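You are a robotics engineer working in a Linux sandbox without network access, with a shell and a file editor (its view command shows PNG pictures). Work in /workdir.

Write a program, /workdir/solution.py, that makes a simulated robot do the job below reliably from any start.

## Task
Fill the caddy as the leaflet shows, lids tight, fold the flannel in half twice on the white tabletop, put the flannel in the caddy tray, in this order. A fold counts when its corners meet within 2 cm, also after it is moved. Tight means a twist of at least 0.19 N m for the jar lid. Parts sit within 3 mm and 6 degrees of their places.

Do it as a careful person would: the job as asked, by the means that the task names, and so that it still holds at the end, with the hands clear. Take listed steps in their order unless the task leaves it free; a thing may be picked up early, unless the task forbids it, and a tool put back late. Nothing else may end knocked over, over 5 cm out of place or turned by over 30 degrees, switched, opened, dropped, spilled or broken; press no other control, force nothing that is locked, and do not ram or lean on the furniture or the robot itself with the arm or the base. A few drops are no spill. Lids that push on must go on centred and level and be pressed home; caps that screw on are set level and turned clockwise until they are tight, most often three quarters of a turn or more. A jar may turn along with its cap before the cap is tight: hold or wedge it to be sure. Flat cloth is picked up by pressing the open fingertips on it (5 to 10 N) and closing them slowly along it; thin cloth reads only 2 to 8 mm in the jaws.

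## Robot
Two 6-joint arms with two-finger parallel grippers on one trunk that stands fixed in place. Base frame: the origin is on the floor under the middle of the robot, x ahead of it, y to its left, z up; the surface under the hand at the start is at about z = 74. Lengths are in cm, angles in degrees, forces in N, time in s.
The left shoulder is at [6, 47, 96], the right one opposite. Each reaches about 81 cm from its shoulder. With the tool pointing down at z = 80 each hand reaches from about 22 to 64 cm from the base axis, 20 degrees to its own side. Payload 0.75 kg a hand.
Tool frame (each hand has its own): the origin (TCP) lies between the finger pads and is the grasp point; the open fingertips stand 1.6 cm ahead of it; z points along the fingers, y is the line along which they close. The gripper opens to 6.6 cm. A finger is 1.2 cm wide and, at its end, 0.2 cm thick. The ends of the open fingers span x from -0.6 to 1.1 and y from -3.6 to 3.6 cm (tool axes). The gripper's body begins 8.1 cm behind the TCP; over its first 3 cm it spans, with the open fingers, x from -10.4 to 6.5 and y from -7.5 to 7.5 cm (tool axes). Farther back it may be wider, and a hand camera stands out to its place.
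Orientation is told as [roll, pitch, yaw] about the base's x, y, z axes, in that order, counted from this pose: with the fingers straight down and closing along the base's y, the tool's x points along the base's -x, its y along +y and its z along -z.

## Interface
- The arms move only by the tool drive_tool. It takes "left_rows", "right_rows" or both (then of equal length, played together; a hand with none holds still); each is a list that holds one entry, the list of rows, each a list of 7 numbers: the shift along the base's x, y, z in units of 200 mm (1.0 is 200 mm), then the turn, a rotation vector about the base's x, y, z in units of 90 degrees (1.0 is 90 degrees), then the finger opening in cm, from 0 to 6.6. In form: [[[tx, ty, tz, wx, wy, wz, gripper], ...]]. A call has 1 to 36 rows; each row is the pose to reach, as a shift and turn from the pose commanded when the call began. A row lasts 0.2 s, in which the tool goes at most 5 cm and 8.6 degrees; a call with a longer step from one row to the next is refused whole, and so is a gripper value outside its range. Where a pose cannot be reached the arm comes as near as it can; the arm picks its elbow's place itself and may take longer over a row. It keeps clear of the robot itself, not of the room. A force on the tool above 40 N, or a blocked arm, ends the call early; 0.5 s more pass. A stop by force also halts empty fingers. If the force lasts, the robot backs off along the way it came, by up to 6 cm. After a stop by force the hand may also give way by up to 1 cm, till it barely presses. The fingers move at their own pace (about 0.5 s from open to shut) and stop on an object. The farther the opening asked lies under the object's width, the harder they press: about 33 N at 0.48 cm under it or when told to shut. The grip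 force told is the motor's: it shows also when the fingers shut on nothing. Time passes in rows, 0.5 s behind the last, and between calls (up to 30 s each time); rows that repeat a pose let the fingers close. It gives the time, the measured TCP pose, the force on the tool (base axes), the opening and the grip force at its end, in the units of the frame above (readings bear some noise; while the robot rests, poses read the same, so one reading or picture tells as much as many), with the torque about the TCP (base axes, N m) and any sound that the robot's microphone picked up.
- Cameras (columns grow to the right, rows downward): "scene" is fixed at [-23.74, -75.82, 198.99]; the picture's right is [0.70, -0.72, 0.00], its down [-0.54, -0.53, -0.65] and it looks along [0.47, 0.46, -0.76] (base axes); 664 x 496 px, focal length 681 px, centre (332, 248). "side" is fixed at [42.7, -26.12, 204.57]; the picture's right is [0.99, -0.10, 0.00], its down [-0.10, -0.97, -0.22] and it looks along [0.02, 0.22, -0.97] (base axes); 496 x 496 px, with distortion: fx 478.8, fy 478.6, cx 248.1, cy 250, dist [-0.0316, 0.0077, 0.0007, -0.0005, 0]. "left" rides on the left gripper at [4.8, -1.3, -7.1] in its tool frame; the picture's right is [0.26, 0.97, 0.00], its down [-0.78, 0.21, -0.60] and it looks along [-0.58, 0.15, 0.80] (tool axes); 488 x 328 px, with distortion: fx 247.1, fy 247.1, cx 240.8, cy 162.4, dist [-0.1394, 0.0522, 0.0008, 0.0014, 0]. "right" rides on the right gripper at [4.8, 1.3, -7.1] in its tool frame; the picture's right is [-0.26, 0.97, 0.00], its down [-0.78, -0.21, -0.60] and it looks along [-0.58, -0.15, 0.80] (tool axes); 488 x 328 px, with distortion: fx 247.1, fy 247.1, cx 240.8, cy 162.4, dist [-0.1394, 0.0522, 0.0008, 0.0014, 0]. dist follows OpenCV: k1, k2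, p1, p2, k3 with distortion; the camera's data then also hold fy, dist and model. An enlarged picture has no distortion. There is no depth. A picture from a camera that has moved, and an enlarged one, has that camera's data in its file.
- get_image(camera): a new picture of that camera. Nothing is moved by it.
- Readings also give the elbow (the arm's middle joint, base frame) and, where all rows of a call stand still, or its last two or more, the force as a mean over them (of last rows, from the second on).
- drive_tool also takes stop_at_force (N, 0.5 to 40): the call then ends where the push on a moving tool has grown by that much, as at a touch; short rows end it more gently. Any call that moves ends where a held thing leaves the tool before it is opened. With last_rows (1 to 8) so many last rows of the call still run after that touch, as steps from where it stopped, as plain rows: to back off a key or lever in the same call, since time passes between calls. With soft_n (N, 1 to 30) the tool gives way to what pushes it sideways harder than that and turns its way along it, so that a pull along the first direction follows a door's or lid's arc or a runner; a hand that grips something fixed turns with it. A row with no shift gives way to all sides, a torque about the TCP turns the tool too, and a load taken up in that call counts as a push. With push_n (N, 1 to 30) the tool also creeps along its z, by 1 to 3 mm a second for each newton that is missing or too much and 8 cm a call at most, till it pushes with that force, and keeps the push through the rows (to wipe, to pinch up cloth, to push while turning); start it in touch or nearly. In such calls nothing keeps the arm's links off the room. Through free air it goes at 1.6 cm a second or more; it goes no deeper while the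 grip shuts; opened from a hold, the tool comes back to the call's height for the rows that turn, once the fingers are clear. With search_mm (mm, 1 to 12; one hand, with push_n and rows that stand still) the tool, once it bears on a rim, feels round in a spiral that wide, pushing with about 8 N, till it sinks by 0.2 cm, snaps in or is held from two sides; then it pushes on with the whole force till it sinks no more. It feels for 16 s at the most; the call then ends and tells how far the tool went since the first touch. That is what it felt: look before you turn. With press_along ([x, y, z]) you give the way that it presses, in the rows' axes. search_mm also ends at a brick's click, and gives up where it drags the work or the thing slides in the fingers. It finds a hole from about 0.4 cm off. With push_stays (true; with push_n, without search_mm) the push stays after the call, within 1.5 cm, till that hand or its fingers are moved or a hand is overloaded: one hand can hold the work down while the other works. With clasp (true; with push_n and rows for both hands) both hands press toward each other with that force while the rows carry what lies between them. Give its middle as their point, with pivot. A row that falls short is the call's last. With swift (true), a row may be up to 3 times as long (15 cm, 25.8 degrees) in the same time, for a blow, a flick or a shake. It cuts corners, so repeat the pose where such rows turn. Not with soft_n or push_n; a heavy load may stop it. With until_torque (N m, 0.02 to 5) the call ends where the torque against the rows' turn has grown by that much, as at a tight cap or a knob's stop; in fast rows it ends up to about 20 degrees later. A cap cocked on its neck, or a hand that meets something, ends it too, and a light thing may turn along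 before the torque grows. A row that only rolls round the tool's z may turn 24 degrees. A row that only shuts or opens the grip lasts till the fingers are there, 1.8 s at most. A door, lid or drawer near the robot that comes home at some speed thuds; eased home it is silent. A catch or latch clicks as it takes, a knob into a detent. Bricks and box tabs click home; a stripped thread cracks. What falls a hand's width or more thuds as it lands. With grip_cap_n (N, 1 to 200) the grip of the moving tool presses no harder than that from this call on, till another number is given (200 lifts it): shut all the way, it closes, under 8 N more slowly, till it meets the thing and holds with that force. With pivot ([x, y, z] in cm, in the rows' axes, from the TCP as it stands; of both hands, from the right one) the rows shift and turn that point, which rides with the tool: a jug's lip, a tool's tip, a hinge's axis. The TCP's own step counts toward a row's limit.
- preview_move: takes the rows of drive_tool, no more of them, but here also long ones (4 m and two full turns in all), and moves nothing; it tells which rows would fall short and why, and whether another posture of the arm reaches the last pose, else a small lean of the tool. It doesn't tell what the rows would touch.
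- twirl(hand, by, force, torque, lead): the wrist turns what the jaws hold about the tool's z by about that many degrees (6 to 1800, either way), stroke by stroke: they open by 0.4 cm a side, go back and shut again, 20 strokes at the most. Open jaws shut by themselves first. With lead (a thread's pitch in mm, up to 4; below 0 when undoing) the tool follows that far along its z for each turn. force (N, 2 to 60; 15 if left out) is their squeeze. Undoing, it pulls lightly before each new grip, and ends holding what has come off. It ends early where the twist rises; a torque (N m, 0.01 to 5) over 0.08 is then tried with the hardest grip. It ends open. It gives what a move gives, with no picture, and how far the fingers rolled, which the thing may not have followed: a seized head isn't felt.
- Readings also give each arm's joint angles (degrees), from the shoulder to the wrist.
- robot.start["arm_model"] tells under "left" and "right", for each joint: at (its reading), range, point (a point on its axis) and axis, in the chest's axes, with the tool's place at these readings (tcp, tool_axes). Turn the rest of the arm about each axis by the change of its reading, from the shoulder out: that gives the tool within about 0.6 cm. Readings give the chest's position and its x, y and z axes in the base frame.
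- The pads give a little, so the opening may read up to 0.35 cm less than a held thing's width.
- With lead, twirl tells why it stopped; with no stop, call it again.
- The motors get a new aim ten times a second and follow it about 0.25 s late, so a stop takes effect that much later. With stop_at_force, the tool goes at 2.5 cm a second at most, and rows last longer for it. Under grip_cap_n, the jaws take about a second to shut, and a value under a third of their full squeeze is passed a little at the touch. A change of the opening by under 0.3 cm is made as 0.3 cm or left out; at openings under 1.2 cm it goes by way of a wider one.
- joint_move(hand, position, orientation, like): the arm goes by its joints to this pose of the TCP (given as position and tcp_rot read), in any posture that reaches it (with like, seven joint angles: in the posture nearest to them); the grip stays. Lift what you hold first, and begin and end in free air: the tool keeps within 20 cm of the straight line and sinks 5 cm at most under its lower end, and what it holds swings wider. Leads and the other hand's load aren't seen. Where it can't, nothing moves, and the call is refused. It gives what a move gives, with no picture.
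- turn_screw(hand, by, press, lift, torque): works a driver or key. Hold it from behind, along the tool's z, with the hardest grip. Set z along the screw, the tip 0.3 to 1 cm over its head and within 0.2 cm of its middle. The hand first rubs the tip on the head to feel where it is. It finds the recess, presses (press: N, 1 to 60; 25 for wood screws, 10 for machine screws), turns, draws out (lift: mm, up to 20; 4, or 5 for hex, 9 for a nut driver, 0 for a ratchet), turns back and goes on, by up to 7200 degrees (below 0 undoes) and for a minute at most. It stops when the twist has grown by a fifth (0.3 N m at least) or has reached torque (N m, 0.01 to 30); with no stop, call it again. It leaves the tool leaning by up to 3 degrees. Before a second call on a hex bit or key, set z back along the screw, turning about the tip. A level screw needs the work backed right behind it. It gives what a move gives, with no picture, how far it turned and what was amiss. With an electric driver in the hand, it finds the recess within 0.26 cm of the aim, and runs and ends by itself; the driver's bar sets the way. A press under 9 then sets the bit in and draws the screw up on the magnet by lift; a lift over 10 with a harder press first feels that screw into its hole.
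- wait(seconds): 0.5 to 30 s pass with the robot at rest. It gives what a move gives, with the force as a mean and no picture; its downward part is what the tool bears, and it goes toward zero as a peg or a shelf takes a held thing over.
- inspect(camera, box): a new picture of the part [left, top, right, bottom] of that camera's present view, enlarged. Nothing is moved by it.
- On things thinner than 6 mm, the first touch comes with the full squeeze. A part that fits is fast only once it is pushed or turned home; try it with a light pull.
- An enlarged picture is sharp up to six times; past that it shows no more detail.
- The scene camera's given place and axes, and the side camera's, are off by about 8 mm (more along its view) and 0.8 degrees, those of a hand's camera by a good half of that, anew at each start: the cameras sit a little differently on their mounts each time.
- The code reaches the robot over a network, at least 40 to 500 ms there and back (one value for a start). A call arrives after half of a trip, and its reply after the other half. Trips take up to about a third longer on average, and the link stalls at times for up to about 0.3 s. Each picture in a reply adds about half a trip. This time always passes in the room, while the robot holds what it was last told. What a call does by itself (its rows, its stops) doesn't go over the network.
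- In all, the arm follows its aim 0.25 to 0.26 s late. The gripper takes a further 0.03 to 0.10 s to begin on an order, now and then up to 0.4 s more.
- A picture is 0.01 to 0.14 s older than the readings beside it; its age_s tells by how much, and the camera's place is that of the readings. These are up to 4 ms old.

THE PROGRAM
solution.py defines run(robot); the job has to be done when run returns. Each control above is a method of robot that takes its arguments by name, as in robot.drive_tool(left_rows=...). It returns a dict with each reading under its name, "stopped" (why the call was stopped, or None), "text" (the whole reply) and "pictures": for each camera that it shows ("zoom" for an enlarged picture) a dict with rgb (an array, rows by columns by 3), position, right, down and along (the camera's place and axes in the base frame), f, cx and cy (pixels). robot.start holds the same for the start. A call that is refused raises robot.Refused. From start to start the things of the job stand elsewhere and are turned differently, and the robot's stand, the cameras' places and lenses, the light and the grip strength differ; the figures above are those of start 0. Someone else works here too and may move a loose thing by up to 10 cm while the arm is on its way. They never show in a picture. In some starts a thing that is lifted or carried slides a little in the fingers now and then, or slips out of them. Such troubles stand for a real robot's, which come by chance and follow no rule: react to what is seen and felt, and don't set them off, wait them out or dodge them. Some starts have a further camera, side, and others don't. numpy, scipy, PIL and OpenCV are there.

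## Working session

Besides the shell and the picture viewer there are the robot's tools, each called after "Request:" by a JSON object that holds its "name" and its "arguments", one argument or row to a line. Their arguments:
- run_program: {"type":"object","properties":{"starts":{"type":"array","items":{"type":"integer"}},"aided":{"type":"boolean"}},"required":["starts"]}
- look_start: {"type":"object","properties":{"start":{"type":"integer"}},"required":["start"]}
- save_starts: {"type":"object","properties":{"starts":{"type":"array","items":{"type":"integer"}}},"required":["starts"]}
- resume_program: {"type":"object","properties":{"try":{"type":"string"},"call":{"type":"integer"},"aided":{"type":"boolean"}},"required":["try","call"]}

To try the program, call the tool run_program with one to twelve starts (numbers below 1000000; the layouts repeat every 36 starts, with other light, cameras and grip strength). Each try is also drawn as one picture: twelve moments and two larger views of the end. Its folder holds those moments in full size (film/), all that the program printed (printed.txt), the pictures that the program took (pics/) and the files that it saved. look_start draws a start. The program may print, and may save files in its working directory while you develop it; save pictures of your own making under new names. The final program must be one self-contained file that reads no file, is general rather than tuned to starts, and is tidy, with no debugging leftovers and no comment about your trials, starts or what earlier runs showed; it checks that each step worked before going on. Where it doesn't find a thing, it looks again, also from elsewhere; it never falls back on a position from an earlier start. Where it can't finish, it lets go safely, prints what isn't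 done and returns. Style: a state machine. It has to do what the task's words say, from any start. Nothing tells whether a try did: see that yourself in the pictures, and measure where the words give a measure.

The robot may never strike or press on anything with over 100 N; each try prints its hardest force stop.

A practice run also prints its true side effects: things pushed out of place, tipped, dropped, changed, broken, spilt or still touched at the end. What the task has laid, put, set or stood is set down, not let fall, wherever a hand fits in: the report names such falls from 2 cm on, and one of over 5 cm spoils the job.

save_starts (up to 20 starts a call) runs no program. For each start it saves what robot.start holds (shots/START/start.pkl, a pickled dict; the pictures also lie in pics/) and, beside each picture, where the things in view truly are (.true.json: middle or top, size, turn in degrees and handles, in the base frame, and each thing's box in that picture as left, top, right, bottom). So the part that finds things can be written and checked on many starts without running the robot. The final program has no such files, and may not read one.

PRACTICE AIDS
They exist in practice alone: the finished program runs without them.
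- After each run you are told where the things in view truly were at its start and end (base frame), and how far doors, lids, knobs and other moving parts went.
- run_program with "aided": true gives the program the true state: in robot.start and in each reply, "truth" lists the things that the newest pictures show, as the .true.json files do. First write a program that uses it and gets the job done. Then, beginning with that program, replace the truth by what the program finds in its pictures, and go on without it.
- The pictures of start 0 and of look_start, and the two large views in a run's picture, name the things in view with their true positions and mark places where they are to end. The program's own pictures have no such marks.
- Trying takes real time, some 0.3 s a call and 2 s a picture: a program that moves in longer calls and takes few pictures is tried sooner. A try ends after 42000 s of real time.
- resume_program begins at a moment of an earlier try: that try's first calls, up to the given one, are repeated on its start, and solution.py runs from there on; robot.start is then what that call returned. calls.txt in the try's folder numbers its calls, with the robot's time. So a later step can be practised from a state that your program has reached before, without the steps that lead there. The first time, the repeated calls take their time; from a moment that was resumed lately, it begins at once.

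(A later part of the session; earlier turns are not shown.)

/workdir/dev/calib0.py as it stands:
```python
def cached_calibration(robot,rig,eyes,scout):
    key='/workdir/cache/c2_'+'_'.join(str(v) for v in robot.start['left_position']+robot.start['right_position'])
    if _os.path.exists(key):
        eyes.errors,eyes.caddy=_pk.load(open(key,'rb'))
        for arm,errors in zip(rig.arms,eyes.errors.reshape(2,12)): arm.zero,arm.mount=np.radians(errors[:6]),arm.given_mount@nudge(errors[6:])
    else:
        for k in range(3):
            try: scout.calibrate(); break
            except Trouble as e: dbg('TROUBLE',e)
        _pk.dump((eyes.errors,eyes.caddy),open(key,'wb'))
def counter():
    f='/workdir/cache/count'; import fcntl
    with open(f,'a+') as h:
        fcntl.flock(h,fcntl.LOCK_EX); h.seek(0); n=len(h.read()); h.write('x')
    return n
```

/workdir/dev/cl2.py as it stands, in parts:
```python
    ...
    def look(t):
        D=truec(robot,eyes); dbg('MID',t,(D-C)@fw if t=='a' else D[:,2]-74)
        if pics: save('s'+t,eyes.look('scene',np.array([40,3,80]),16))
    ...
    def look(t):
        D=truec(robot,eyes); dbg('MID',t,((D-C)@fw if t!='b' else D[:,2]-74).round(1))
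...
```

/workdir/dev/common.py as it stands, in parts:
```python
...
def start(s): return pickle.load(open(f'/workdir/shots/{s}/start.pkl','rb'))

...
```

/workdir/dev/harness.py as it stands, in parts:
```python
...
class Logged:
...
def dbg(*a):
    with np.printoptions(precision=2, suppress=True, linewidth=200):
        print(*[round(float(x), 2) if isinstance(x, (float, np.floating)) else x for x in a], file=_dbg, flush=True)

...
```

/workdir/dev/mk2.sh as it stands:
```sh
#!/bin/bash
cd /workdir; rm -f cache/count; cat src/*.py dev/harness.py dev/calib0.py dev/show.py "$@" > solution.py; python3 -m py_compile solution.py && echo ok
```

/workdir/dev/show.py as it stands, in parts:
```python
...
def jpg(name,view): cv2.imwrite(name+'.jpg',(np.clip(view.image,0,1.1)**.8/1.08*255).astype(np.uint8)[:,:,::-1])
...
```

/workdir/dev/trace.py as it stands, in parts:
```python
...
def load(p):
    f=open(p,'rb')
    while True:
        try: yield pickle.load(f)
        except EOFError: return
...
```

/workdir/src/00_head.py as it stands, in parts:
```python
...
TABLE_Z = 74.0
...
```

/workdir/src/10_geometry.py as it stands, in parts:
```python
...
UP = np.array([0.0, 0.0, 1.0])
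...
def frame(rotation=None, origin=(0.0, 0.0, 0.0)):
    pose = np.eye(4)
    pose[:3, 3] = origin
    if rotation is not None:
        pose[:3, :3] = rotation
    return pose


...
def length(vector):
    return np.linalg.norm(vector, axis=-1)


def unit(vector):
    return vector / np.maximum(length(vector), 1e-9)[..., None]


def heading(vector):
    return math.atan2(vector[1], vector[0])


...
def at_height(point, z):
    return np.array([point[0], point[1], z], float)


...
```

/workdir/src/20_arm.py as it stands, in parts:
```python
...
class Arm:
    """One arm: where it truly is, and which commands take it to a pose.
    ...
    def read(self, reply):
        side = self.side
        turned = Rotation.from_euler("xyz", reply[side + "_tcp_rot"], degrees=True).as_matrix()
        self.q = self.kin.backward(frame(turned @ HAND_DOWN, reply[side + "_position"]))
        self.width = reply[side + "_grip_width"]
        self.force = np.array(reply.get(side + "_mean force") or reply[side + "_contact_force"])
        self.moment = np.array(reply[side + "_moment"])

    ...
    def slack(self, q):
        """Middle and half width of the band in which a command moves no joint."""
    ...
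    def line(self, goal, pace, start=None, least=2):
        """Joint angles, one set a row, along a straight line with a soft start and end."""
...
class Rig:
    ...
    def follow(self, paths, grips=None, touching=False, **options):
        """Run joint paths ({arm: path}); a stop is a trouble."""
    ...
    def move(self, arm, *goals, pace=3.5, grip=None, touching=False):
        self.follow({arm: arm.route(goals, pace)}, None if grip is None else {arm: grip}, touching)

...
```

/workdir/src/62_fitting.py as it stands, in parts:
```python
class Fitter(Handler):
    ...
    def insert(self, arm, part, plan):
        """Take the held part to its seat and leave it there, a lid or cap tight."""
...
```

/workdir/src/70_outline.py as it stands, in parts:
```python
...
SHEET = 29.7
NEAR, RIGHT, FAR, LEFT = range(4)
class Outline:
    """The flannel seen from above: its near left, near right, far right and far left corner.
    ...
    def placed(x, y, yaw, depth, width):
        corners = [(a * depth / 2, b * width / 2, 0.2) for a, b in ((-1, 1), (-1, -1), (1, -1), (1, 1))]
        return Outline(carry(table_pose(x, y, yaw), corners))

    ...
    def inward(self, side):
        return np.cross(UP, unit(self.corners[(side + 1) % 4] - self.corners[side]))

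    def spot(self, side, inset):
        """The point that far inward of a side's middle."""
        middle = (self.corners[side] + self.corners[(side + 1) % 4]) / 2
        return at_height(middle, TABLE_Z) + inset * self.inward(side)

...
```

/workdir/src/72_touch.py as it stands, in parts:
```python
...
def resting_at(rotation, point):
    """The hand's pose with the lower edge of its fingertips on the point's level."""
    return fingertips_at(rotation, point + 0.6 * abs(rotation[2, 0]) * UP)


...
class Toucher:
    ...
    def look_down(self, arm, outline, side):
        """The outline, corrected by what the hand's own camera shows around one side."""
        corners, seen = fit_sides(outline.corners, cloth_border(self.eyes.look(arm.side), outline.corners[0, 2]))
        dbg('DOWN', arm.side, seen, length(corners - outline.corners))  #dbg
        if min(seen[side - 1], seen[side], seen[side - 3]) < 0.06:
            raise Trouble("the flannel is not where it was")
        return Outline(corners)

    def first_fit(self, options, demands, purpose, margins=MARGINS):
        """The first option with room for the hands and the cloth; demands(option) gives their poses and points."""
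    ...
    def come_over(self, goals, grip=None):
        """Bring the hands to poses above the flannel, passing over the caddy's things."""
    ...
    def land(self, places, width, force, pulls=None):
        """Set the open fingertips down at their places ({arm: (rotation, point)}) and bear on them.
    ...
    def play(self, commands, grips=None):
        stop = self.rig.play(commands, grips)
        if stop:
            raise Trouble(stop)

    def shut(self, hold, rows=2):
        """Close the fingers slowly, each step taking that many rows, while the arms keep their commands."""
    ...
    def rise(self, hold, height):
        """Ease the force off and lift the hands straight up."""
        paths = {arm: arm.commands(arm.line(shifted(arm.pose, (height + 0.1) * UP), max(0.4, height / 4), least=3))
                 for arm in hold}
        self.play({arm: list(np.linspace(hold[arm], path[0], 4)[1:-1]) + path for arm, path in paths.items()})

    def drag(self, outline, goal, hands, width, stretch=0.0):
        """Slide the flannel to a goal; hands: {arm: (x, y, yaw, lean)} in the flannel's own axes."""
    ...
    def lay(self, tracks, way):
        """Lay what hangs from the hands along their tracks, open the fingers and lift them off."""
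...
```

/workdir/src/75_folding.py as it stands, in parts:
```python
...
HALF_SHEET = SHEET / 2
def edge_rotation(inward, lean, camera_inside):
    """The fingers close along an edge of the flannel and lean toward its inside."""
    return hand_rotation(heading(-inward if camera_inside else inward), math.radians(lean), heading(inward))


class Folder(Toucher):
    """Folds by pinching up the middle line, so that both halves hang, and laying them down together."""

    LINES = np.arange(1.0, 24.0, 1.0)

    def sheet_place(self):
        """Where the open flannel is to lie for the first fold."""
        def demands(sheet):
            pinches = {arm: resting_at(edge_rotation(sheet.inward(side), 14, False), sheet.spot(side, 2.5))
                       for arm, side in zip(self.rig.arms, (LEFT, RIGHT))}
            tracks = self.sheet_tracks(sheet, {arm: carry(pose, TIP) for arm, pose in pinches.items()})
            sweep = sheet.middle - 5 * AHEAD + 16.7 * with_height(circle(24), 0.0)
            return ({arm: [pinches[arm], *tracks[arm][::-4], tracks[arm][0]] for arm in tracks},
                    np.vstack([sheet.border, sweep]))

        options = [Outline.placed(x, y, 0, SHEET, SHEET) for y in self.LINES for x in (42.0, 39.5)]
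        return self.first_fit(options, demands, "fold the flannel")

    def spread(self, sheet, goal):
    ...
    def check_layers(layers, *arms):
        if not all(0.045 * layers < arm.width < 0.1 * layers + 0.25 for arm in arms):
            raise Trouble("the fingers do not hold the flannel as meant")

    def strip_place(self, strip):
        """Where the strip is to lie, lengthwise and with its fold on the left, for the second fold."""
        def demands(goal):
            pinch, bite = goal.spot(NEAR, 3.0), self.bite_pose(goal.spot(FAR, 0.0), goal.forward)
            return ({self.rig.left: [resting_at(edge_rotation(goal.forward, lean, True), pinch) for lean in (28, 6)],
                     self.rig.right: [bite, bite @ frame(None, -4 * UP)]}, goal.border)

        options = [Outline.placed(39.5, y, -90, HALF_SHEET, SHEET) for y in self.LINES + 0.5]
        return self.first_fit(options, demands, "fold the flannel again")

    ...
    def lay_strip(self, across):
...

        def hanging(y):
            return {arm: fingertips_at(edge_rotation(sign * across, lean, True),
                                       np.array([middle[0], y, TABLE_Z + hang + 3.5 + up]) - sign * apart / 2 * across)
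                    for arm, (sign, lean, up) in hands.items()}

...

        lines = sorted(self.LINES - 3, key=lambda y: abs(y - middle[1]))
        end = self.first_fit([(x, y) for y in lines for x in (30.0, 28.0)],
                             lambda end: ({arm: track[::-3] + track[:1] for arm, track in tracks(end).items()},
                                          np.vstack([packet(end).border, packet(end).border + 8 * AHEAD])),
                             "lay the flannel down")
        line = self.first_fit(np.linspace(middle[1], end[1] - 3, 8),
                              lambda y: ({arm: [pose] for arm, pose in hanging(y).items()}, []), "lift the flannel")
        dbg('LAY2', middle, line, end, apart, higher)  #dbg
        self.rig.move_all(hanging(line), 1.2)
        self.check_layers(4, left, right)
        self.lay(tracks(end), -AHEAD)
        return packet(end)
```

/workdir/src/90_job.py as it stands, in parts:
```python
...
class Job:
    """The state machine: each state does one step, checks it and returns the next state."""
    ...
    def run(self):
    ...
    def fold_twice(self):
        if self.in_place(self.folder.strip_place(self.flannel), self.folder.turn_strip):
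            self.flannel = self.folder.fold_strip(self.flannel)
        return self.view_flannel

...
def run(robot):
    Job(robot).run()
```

View /workdir/view/m.png

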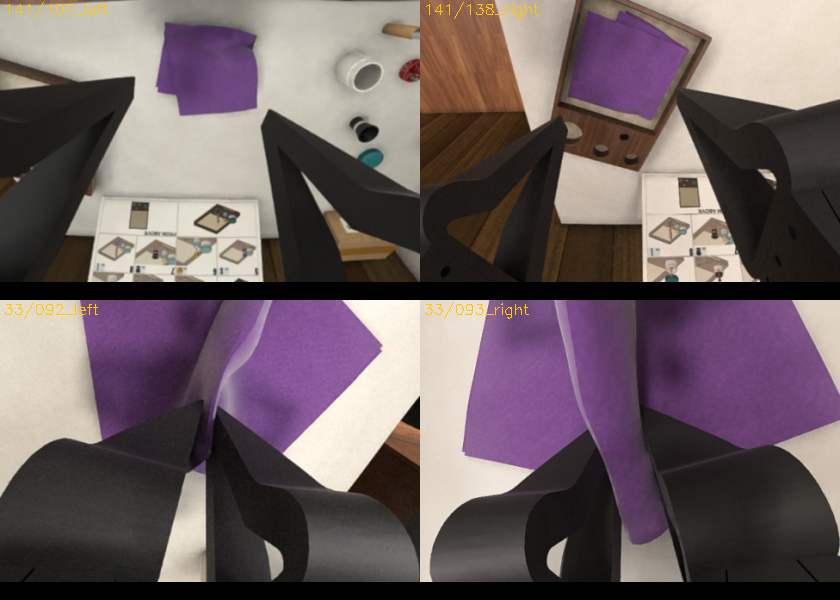

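```bash
cd /workdir; cat > dev/tr2.py <<'E'
import sys,pickle,numpy as np
def calls(d):
    f=open('/workdir/runs/%s/log.pkl'%d,'rb')
    while True:
        try: yield pickle.load(f)
        except EOFError: return
if __name__=='__main__':
  for n,name,kw,r in calls(sys.argv[1]):
    if int(sys.argv[2])<=n<=int(sys.argv[3]) and 'left_position' in r:
        T=[t for t in r.get('truth') or [] if t['name']=='flannel']
        print(n,'L',r['left_position'],r['left_grip_width'],'R',r['right_position'],r['right_grip_width'],(r['stopped'] or '')[:12],' '.join('%.1f,%.1f'%tuple(c[:2]) for c in T[0]['own_corners']) if T else '')
E
python3 dev/tr2.py 079_start141 60 78 | sed 's/, /,/g'; grep -A3 'lift (1.3' runs/075_start1{05,77}/debug.txt -h | cut -c1-130
```

```text
60 L [39.53,12.02,88.58] 6.6 R [39.0,-3.24,79.61] 6.6  54.7,-2.3 24.8,-2.8 24.8,-2.9 54.7,-2.6
61 L [39.64,10.32,77.98] 6.6 R [38.99,-3.27,79.51] 6.6  54.7,-2.3 24.8,-2.8 24.8,-2.9 54.7,-2.6
62 L [39.55,10.21,76.31] 6.6 R [38.98,-3.29,79.48] 6.6  54.7,-2.3 24.8,-2.8 24.8,-2.9 54.7,-2.6
63 L [39.74,10.09,76.21] 6.6 R [38.98,-3.3,79.46] 6.6  54.7,-2.3 24.8,-2.8 24.8,-2.9 54.7,-2.6
64 L [39.88,9.93,75.57] 6.6 R [38.96,-3.33,79.41] 6.6  54.8,-2.3 24.8,-2.8 24.9,-2.9 54.8,-2.7
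65 L [39.89,9.9,75.57] 6.6 R [38.95,-3.34,79.35] 6.6  54.8,-2.4 24.8,-2.8 24.9,-2.9 54.8,-2.8
66 L [39.82,9.66,75.57] 0.64 R [38.89,-3.49,79.13] 6.6 stopped in r 54.9,1.3 25.9,-0.5 25.9,-0.6 54.8,1.0
67 L [39.84,9.72,75.61] 0.48 R [38.88,-3.45,79.19] 6.6  55.0,1.8 26.0,-0.5 26.0,-0.6 54.9,1.6
68 L [40.03,9.53,76.76] 0.46 R [38.89,-3.44,79.2] 6.6  55.0,1.8 26.2,-0.4 26.2,-0.5 54.9,1.6
69 L [40.38,7.69,81.77] 0.46 R [38.9,-3.43,79.2] 6.6  54.1,4.1 27.4,0.6 27.4,0.5 54.0,3.9
70 L [40.39,7.68,81.77] 0.46 R [38.91,-2.74,79.0] 6.6  54.1,4.1 27.4,0.6 27.4,0.5 54.0,3.9
71 L [40.4,7.65,81.78] 0.46 R [38.85,-0.1,75.67] 6.6  54.1,4.3 27.5,0.6 27.5,0.5 54.0,4.1
72 L [40.41,7.64,81.78] 0.46 R [38.93,-0.05,75.67] 6.6  54.1,4.4 27.5,0.6 27.5,0.5 54.0,4.2
73 L [40.32,7.54,81.75] 0.46 R [38.8,-0.23,75.44] 0.33  51.4,2.6 30.3,-0.8 30.3,-0.9 51.7,2.5
74 L [40.07,8.87,91.29] 0.46 R [40.19,-0.53,90.21] 0.33  40.1,-0.8 40.0,-5.1 39.3,-5.4 41.8,-0.2
75 L [49.39,8.85,91.48] 0.46 R [49.52,-0.32,91.86] 0.33  51.2,-1.8 49.1,-5.1 48.6,-5.1 52.0,-1.5
76 L [30.23,9.13,76.47] 0.46 R [30.44,-0.21,76.72] 0.35  42.7,-1.7 37.6,-5.6 36.8,-5.8 43.0,-1.5
77 L [27.84,9.06,76.82] 5.94 R [27.73,-0.65,76.7] 6.01  42.4,-2.4 37.5,-6.0 36.6,-6.3 42.7,-2.2
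78 L [26.51,9.08,84.07] 5.94 R [26.34,-0.66,83.57] 6.01  42.4,-2.4 37.5,-6.0 36.6,-6.3 42.7,-2.2
FOLD2 lift (1.3, 5.5) tilt 22 reach 3.3 zt 0.9 off 0.28 
  w0.36/6.61 tip 0.1 -0.1 u[ 1.4  1.5 -1.5 -1.5] y[4.1 4.2 3.4 3.6] 
  w0.36/0.39 tip 0.1 0.2 u[ 4.3  4.7 -3.6 -3.5] y[2.5 2.4 2.7 3. ] 
  hang z[0.5 0.1 0.4] y[-0.5 -0.   0.1] along 7.8 up 0.6 END -0.9/-0.4 -0.0/-0.2 -0.2/-0.5 s0.99
--
FOLD2 lift (1.3, 5.5) tilt 22 reach 3.3 zt 0.9 off 0.23 
  w0.42/6.59 tip -0.0 -0.2 u[ 1.1  1.4 -1.2 -1.2] y[4.5 4.4 3.9 4.2] 
  w0.42/0.34 tip 0.0 0.1 u[ 3.5  3.6 -2.8 -2.7] y[3.3 3.3 3.2 3.6] 
  hang z[0.7 0.2 0.6] y[-1.  -0.2 -0. ] along 8.0 up 0.6 END -0.7/-0.4 0.1/-0.2 -0.0/-0.4 s0.88
```

```bash
cd /workdir; cat > dev/tr3.py <<'E'
import sys; sys.path.insert(0,'/workdir/dev')
from tr2 import *
for d in sys.argv[1:]:
    rows=[(n,r,[np.array(t['own_corners']) for t in r.get('truth') or [] if t['name']=='flannel']) for n,name,kw,r in calls(d) if 'left_position' in r]
    rows=[(n,r,T[0]) for n,r,T in rows if T]
    k=[i for i,(n,r,T) in enumerate(rows) if .25<r['left_grip_width']<.7 and r['right_grip_width']>6 and abs(T[0,0]-T[1,0])>15]
    def st(i): T=rows[i][2]; f,n=(T[0]+T[3])/2,(T[1]+T[2])/2; return (f+n)/2,np.degrees(np.arctan2(*(f-n)[1::-1])),np.linalg.norm(f-n)
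    m0,a0,l0=st(k[0]-1); s=d
    for i in (k[0],k[-1],k[-1]+1): m,a,l=st(i); s+=' | dx %.2f dy %.1f rot %.1f len %.1f'%(m[0]-m0[0],m[1]-m0[1],a-a0,l)
    print(s,rows[k[-1]+1][1]['left_grip_width'],rows[k[-1]+2][1]['right_grip_width'])
E
python3 dev/tr3.py $(cd runs; ls -d 075_* 079_*)
```

```text
075_start105 | dx -0.20 dy 2.7 rot -0.9 len 28.7 | dx -0.23 dy 3.9 rot -1.4 len 26.9 | dx 0.35 dy 2.7 rot 1.1 len 21.9 0.36 0.39
075_start141 | dx 0.08 dy 2.4 rot -0.2 len 28.5 | dx -0.10 dy 2.9 rot -0.4 len 27.7 | dx -0.92 dy 1.3 rot -3.6 len 24.2 0.44 0.88
075_start177 | dx -0.07 dy 2.8 rot -0.3 len 28.9 | dx -0.20 dy 4.3 rot -0.7 len 27.3 | dx 0.27 dy 3.4 rot 0.6 len 23.5 0.42 0.34
075_start213 | dx 0.22 dy 0.3 rot -1.0 len 28.3 | dx 0.42 dy 0.8 rot -1.8 len 27.1 | dx 0.27 dy -0.3 rot -3.1 len 23.2 0.34 0.36
075_start249 | dx -0.33 dy 2.5 rot -1.4 len 28.8 | dx 0.12 dy 4.0 rot -2.0 len 20.7 | dx -0.18 dy 2.5 rot -1.4 len 14.5 0.39 0.39
075_start33 | dx -0.08 dy 2.7 rot -1.2 len 28.8 | dx 0.00 dy 3.0 rot -0.7 len 20.7 | dx -0.15 dy 1.5 rot -1.7 len 14.5 0.35 0.36
079_start105 | dx 0.10 dy 2.9 rot -1.7 len 28.8 | dx 0.17 dy 4.4 rot -2.2 len 27.3 | dx 0.38 dy 3.6 rot -1.6 len 24.0 0.39 0.39
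079_start141 | dx 0.55 dy 3.0 rot 2.9 len 29.0 | dx 0.95 dy 5.2 rot 7.6 len 26.8 | dx 1.10 dy 3.6 rot 8.6 len 21.5 0.46 0.33
079_start33 | dx 0.02 dy 2.5 rot -1.4 len 28.9 | dx 0.05 dy 4.0 rot -4.1 len 25.6 | dx -0.52 dy 2.9 rot -6.0 len 21.4 0.31 0.8
```

```bash
cd /workdir; python3 - <<'E'
s=open('/workdir/src/75_folding.py').read()
a=s.index('    def strip_place'); 
s=s[:a]+'''    def strip_place(self):
        """Where the strip is to lie, lengthwise and with its fold on the left, for the second fold."""
        def demands(goal):
            pinch = goal.spot(NEAR, 3.0)
            return ({self.rig.left: [resting_at(edge_rotation(goal.forward, self.PINCH_LEAN, True), pinch)],
                     self.rig.right: self.bite_poses(pinch, goal.forward)}, goal.border)

        options = [Outline.placed(39.5, y, -90, HALF_SHEET, SHEET) for y in self.LINES + 0.5]
        return self.first_fit(options, demands, "fold the flannel again")

    def turn_strip(self, strip, goal):
        self.drag(strip, goal, {self.rig.left: (0, 9, 0, 18), self.rig.right: (0, -9, 90, 18)}, 1.5, 0.35)

    def bite_poses(self, foot, across):
        return [resting_at(edge_rotation(-across, lean, True), foot + distance * across + self.BITE_HEIGHT * UP)
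                for distance, lean in self.BITES]

    def fold_strip(self, strip):
        """The second fold. Returns where the packet should lie.

        The left hand pinches up the middle line near the first fold. The right hand carries
        that crease on toward the open edge, bite by bite, and keeps the last bite.
        """
        rig, (left, right) = self.rig, self.rig.arms
        sides = {left: NEAR, right: FAR}
        self.come_over({arm: resting_at(edge_rotation(strip.inward(side), 22, True), strip.spot(side, 1.0) + 13 * UP)
                        for arm, side in sides.items()}, Arm.OPEN)
        seen = {arm: self.look_down(arm, strip, side) for arm, side in sides.items()}
        across = unit(seen[left].inward(NEAR) - seen[right].inward(FAR))
        edge = seen[right].spot(FAR, 0.0)
        hold, _ = self.land({left: (edge_rotation(across, self.PINCH_LEAN, True), seen[left].spot(NEAR, 3.0) - 0.1 * UP)},
                            Arm.OPEN, 7.0)
        spy_tent(self, None)  #dbg
        self.shut(hold)
        spy_tent(self, 'PINCH2')  #dbg
        self.check_layers(4, left)
        for pose in self.bite_poses(edge + ((left.tip - edge) @ across) * across, across):
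            self.bite(pose)
        return self.lay_strip(across, hold)

    def bite(self, pose):
        """The right hand lets go, straddles the ridge at the pose and closes on it."""
        rig, arm = self.rig, self.rig.right
        if arm.grip < 1:
            rig.play({arm: [arm.q + arm.lag] * 4}, {arm: [1.5, 3.0, 4.5, self.BITE_WIDTH]})
        rig.move(arm, pose @ frame(None, -(1.5 if arm.grip < Arm.OPEN else 5.0) * UP), pace=2.0, grip=self.BITE_WIDTH)
        rig.move(arm, pose, pace=0.7)
        rig.follow({arm: arm.line(pose, 1.0, least=3)})
        self.shut({arm: arm.q + arm.lag}, 1)
        spy_tent(self, 'BITE')  #dbg
        self.check_layers(4, *rig.arms)

    def lay_strip(self, across, hold):
        """Lift the ridge till the halves hang, and lay them toward the robot."""
        left, right = self.rig.arms
        apart, hang = (right.tip - left.tip) @ across, 12.0
        middle = at_height((left.tip + right.tip) / 2, TABLE_Z)
        knots = [(hang + 8, hang + 1, 20), (hang + 5.5, hang - 1, 20), (hang - 2, hang - 3, 20), (4, 5.5, 6),
                 (1, 0.5, 0), (0, 0.5, 0)]
        hands = {left: (1, self.PINCH_LEAN + self.SLOPE, 0.0), right: (-1, self.BITES[-1][1] - self.SLOPE, self.HIGHER)}

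'''+s[s.index('        def hanging(y)'):]
s=s.replace("dbg('LAY2', middle, line, end, apart, higher)  #dbg\n","dbg('LAY2', middle, line, end, apart)  #dbg\n        self.rise(hold, 0.4)\n").replace('''        self.check_layers(4, left, right)
        self.lay(tracks''','''        spy_tent(self, 'HANG')  #dbg
        self.check_layers(4, left, right)
        self.lay(tracks''')
s=s.replace('''    LINES = np.arange(1.0, 24.0, 1.0)
''','''    LINES = np.arange(1.0, 24.0, 1.0)
    PINCH_LEAN = 28
    BITES = ((4.6, 38), (6.8, 30), (9.0, 24))
    BITE_HEIGHT = 0.55
    BITE_WIDTH = 5.5
    SLOPE = 5
    HIGHER = 1.0
''')
open('/workdir/src/75_folding.py','w').write(s)
s=open('/workdir/src/90_job.py').read()
s=s.replace("self.folder.strip_place(self.flannel)","self.folder.strip_place()")
open('/workdir/src/90_job.py','w').write(s)
E
cat >> dev/show.py <<'E'
def spy_tent(me,label):
    robot=me.rig.robot; L,R=me.rig.arms; T=getattr(robot,'truth',{}).get('flannel'); s=''
    if T:
        C=np.array(T['own_corners']); P=C[np.argsort(np.array(T['own_corners'])[:,0])] if label!='HANG' else C; n,f=P[:2].mean(0),P[2:].mean(0); now=np.array([(f+n)[0]/2,(f+n)[1]/2,math.degrees(heading(f-n)),length(f-n)])
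        if label is None: me._t0=now*[1,1,1,0]; me._k=0; dbg('OFF %.2f'%((C[2]+C[3]-C[0]-C[1])[0]/2)); return
        s='dx %.2f dy %.1f rot %.1f len %.1f'%tuple(now-me._t0) if label!='HANG' else 'z%s y%s'%((C-C[1])[[2,0,3],2].round(1),(C-C[1])[[2,0,3],1].round(1))
    if label:
        me._k=getattr(me,'_k',0)+1; dbg(label,L.width,R.width,s)
        if _os.path.exists('/workdir/cache/pics'): jpg('b%d'%me._k,me.eyes.look('right'))
E
cat >> dev/calib0.py <<'E'
def resumed_job(raw,run):
    robot=Logged(raw); now=robot.start; robot.start=_pk.load(open('/workdir/runs/%s/log.pkl'%run,'rb'))[3]
    for c,p in robot.start['pictures'].items(): p['rgb']=cv2.imread('/workdir/runs/%s/pics/000_%s.png'%(run,c))[:,:,::-1]
    job=Job(robot); cached_calibration(robot,job.rig,job.eyes,job.scout); job.calibrated=True
    for a in job.rig.arms: a.read(now); a.lag=a.slack(a.q)[0]; a.grip=min(a.width,6.6)
    return robot,job
E
cat > dev/exp61.py <<'E'
def main(robot):
    robot=Logged(robot); job=Job(robot); cached_calibration(robot,job.rig,job.eyes,job.scout); job.calibrated=True; job.to_do=[]; job.TRIES=1; job.stow=lambda:None; job.run()
E
touch cache/pics; dev/mk2.sh dev/exp61.py; python3 dev/tq12.py 33 14 5 | cut -c1-150 | grep -v REACH | sort | uniq | head -20
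```

```text
okTraceback (most recent call last):
  File "/workdir/dev/tq12.py", line 13, in <module>
    b=F.strip_place(st); s+=' B %.1f'%b.middle[1]; F.turn_strip(st,b); p=F.fold_strip(b); g=F.packet_place(); s+=' P %s'%S.table_values(g.pose).round(); F.slide_packet(p,g); h=F.take_up(g); F.tray_track(h)
TypeError: Folder.strip_place() takes 1 positional argument but 2 were given
```

```bash
cd /workdir; wc -l src/*.py; cat src/75_folding.py
```

```text
    16 src/00_head.py
    92 src/10_geometry.py
    48 src/15_kinematics.py
   239 src/20_arm.py
   216 src/30_view.py
   109 src/35_caddy.py
   123 src/37_parts.py
   121 src/40_eyes.py
   103 src/50_bench.py
   117 src/55_scout.py
   165 src/60_handling.py
   127 src/62_fitting.py
    95 src/70_outline.py
   185 src/72_touch.py
   163 src/75_folding.py
   108 src/77_stowing.py
   162 src/90_job.py
  2189 total
# ---------------------------------------------------------------- folding the flannel

AHEAD = np.array([1.0, 0.0, 0.0])
ASIDE = np.array([0.0, 1.0, 0.0])
HALF_SHEET = SHEET / 2


def edge_rotation(inward, lean, camera_inside):
    """The fingers close along an edge of the flannel and lean toward its inside."""
    return hand_rotation(heading(-inward if camera_inside else inward), math.radians(lean), heading(inward))


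class Folder(Toucher):
    """Folds by pinching up the middle line, so that both halves hang, and laying them down together."""

    LINES = np.arange(1.0, 24.0, 1.0)
    PINCH_LEAN = 28
    BITES = ((4.6, 38), (6.8, 30), (9.0, 24))
    BITE_HEIGHT = 0.55
    BITE_WIDTH = 5.5
    SLOPE = 5
    HIGHER = 1.0

    def sheet_place(self):
        """Where the open flannel is to lie for the first fold."""
        def demands(sheet):
            pinches = {arm: resting_at(edge_rotation(sheet.inward(side), 14, False), sheet.spot(side, 2.5))
                       for arm, side in zip(self.rig.arms, (LEFT, RIGHT))}
            tracks = self.sheet_tracks(sheet, {arm: carry(pose, TIP) for arm, pose in pinches.items()})
            sweep = sheet.middle - 5 * AHEAD + 16.7 * with_height(circle(24), 0.0)
            return ({arm: [pinches[arm], *tracks[arm][::-4], tracks[arm][0]] for arm in tracks},
                    np.vstack([sheet.border, sweep]))

        options = [Outline.placed(x, y, 0, SHEET, SHEET) for y in self.LINES for x in (42.0, 39.5)]
        return self.first_fit(options, demands, "fold the flannel")

    def spread(self, sheet, goal):
        """Draw the open flannel to its place by the near corners, stretching it flat."""
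        x, y = 3.0 - sheet.depth / 2, sheet.sides[NEAR] / 2 - 2.5
        self.drag(sheet, goal, {self.rig.left: (x, y, -90, 10), self.rig.right: (x, -y, 90, 10)}, 2.0,
                  float(np.clip((SHEET - sheet.sides[NEAR]) / 2 + 0.3, 0.3, 1.3)))

    def sheet_tracks(self, sheet, held):
        hang, apart = HALF_SHEET - 1.7, length(held[self.rig.left] - held[self.rig.right])
        knots = [(hang + 7, hang + 0.5, 10), (hang + 5.5, hang - 1.5, 8), (hang - 1, hang - 3, 3), (6, 5.5, 0),
                 (1.5, 0.3, 0), (0, 0.3, 0)]
        end = sheet.middle - 12 * AHEAD
        return {arm: lay_track(edge_rotation(-sign * ASIDE, 14, False),
                               at_height(end + sign * apart / 2 * ASIDE, held[arm][2] + 0.35), -AHEAD, knots)
                for arm, sign in zip(self.rig.arms, (1, -1))}

    def fold_sheet(self, sheet):
        """The first fold: each hand pinches up one end of the middle line. Returns where the strip should lie."""
        left, right = self.rig.arms
        sides = {left: LEFT, right: RIGHT}
        self.come_over({arm: resting_at(edge_rotation(sheet.inward(side), 14, False), sheet.spot(side, 2.5) + 13 * UP)
                        for arm, side in sides.items()}, 4.0)
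        spots = {arm: self.look_down(arm, sheet, side).spot(side, 2.5) for arm, side in sides.items()}
        outward = {arm: unit(spots[arm] - spots[self.rig.other(arm)]) for arm in spots}
        rotations = {arm: edge_rotation(-outward[arm], 14, False) for arm in spots}
        hold, held = self.land({arm: (rotations[arm], spots[arm] + 0.1 * UP) for arm in spots}, 4.0, 7.0,
                               {arm: 0.3 * outward[arm] for arm in spots})
        self.shut(hold)
        dbg('PINCH1', left.width, right.width)  #dbg
        self.check_layers(2, left, right)
        self.rig.move_all({arm: resting_at(rotations[arm], held[arm] + (HALF_SHEET + 1.8) * UP) for arm in held}, 1.5)
        self.check_layers(2, left, right)
        self.lay(self.sheet_tracks(sheet, held), -AHEAD)
        return Outline.placed(sheet.middle[0] - 6.3, sheet.middle[1], 0, HALF_SHEET, SHEET)

    @staticmethod
    def check_layers(layers, *arms):
        if not all(0.045 * layers < arm.width < 0.1 * layers + 0.25 for arm in arms):
            raise Trouble("the fingers do not hold the flannel as meant")

    def strip_place(self):
        """Where the strip is to lie, lengthwise and with its fold on the left, for the second fold."""
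        def demands(goal):
            pinch = goal.spot(NEAR, 3.0)
            return ({self.rig.left: [resting_at(edge_rotation(goal.forward, self.PINCH_LEAN, True), pinch)],
                     self.rig.right: self.bite_poses(pinch, goal.forward)}, goal.border)

        options = [Outline.placed(39.5, y, -90, HALF_SHEET, SHEET) for y in self.LINES + 0.5]
        return self.first_fit(options, demands, "fold the flannel again")

    def turn_strip(self, strip, goal):
        self.drag(strip, goal, {self.rig.left: (0, 9, 0, 18), self.rig.right: (0, -9, 90, 18)}, 1.5, 0.35)

    def bite_poses(self, foot, across):
        return [resting_at(edge_rotation(-across, lean, True), foot + distance * across + self.BITE_HEIGHT * UP)
                for distance, lean in self.BITES]

    def fold_strip(self, strip):
        """The second fold. Returns where the packet should lie.

        The left hand pinches up the middle line near the first fold. The right hand carries
        that crease on toward the open edge, bite by bite, and keeps the last bite.
        """
        rig, (left, right) = self.rig, self.rig.arms
        sides = {left: NEAR, right: FAR}
        self.come_over({arm: resting_at(edge_rotation(strip.inward(side), 22, True), strip.spot(side, 1.0) + 13 * UP)
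                        for arm, side in sides.items()}, Arm.OPEN)
        seen = {arm: self.look_down(arm, strip, side) for arm, side in sides.items()}
        across = unit(seen[left].inward(NEAR) - seen[right].inward(FAR))
        edge = seen[right].spot(FAR, 0.0)
        hold, _ = self.land({left: (edge_rotation(across, self.PINCH_LEAN, True), seen[left].spot(NEAR, 3.0) - 0.1 * UP)},
                            Arm.OPEN, 7.0)
        spy_tent(self, None)  #dbg
        self.shut(hold)
        spy_tent(self, 'PINCH2')  #dbg
        self.check_layers(4, left)
        for pose in self.bite_poses(edge + ((left.tip - edge) @ across) * across, across):
            self.bite(pose)
        return self.lay_strip(across, hold)

    def bite(self, pose):
        """The right hand lets go, straddles the ridge at the pose and closes on it."""
        rig, arm = self.rig, self.rig.right
        if arm.grip < 1:
            rig.play({arm: [arm.q + arm.lag] * 4}, {arm: [1.5, 3.0, 4.5, self.BITE_WIDTH]})
        rig.move(arm, pose @ frame(None, -(1.5 if arm.grip < Arm.OPEN else 5.0) * UP), pace=2.0, grip=self.BITE_WIDTH)
        rig.move(arm, pose, pace=0.7)
        rig.follow({arm: arm.line(pose, 1.0, least=3)})
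        self.shut({arm: arm.q + arm.lag}, 1)
        spy_tent(self, 'BITE')  #dbg
        self.check_layers(4, *rig.arms)

    def lay_strip(self, across, hold):
        """Lift the ridge till the halves hang, and lay them toward the robot."""
        left, right = self.rig.arms
        apart, hang = (right.tip - left.tip) @ across, 12.0
        middle = at_height((left.tip + right.tip) / 2, TABLE_Z)
        knots = [(hang + 8, hang + 1, 20), (hang + 5.5, hang - 1, 20), (hang - 2, hang - 3, 20), (4, 5.5, 6),
                 (1, 0.5, 0), (0, 0.5, 0)]
        hands = {left: (1, self.PINCH_LEAN + self.SLOPE, 0.0), right: (-1, self.BITES[-1][1] - self.SLOPE, self.HIGHER)}

        def hanging(y):
            return {arm: fingertips_at(edge_rotation(sign * across, lean, True),
                                       np.array([middle[0], y, TABLE_Z + hang + 3.5 + up]) - sign * apart / 2 * across)
                    for arm, (sign, lean, up) in hands.items()}

        def tracks(end):
            return {arm: lay_track(edge_rotation(-sign * ASIDE, lean, True),
                                   np.array([end[0], end[1] + sign * (apart / 2 + 0.05), TABLE_Z + 0.25 + max(up, 0) / 2]),
                                   -AHEAD, knots) for arm, (sign, lean, up) in hands.items()}

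        def packet(end):
            return Outline.placed(end[0] + 4.2, end[1] - 1.0, 0, HALF_SHEET, HALF_SHEET)

        lines = sorted(self.LINES - 3, key=lambda y: abs(y - middle[1]))
        end = self.first_fit([(x, y) for y in lines for x in (30.0, 28.0)],
                             lambda end: ({arm: track[::-3] + track[:1] for arm, track in tracks(end).items()},
                                          np.vstack([packet(end).border, packet(end).border + 8 * AHEAD])),
                             "lay the flannel down")
        line = self.first_fit(np.linspace(middle[1], end[1] - 3, 8),
                              lambda y: ({arm: [pose] for arm, pose in hanging(y).items()}, []), "lift the flannel")
        dbg('LAY2', middle, line, end, apart)  #dbg
        self.rise(hold, 0.4)
        self.rig.move_all(hanging(line), 1.2)
        spy_tent(self, 'HANG')  #dbg
        self.check_layers(4, left, right)
        self.lay(tracks(end), -AHEAD)
        return packet(end)
```

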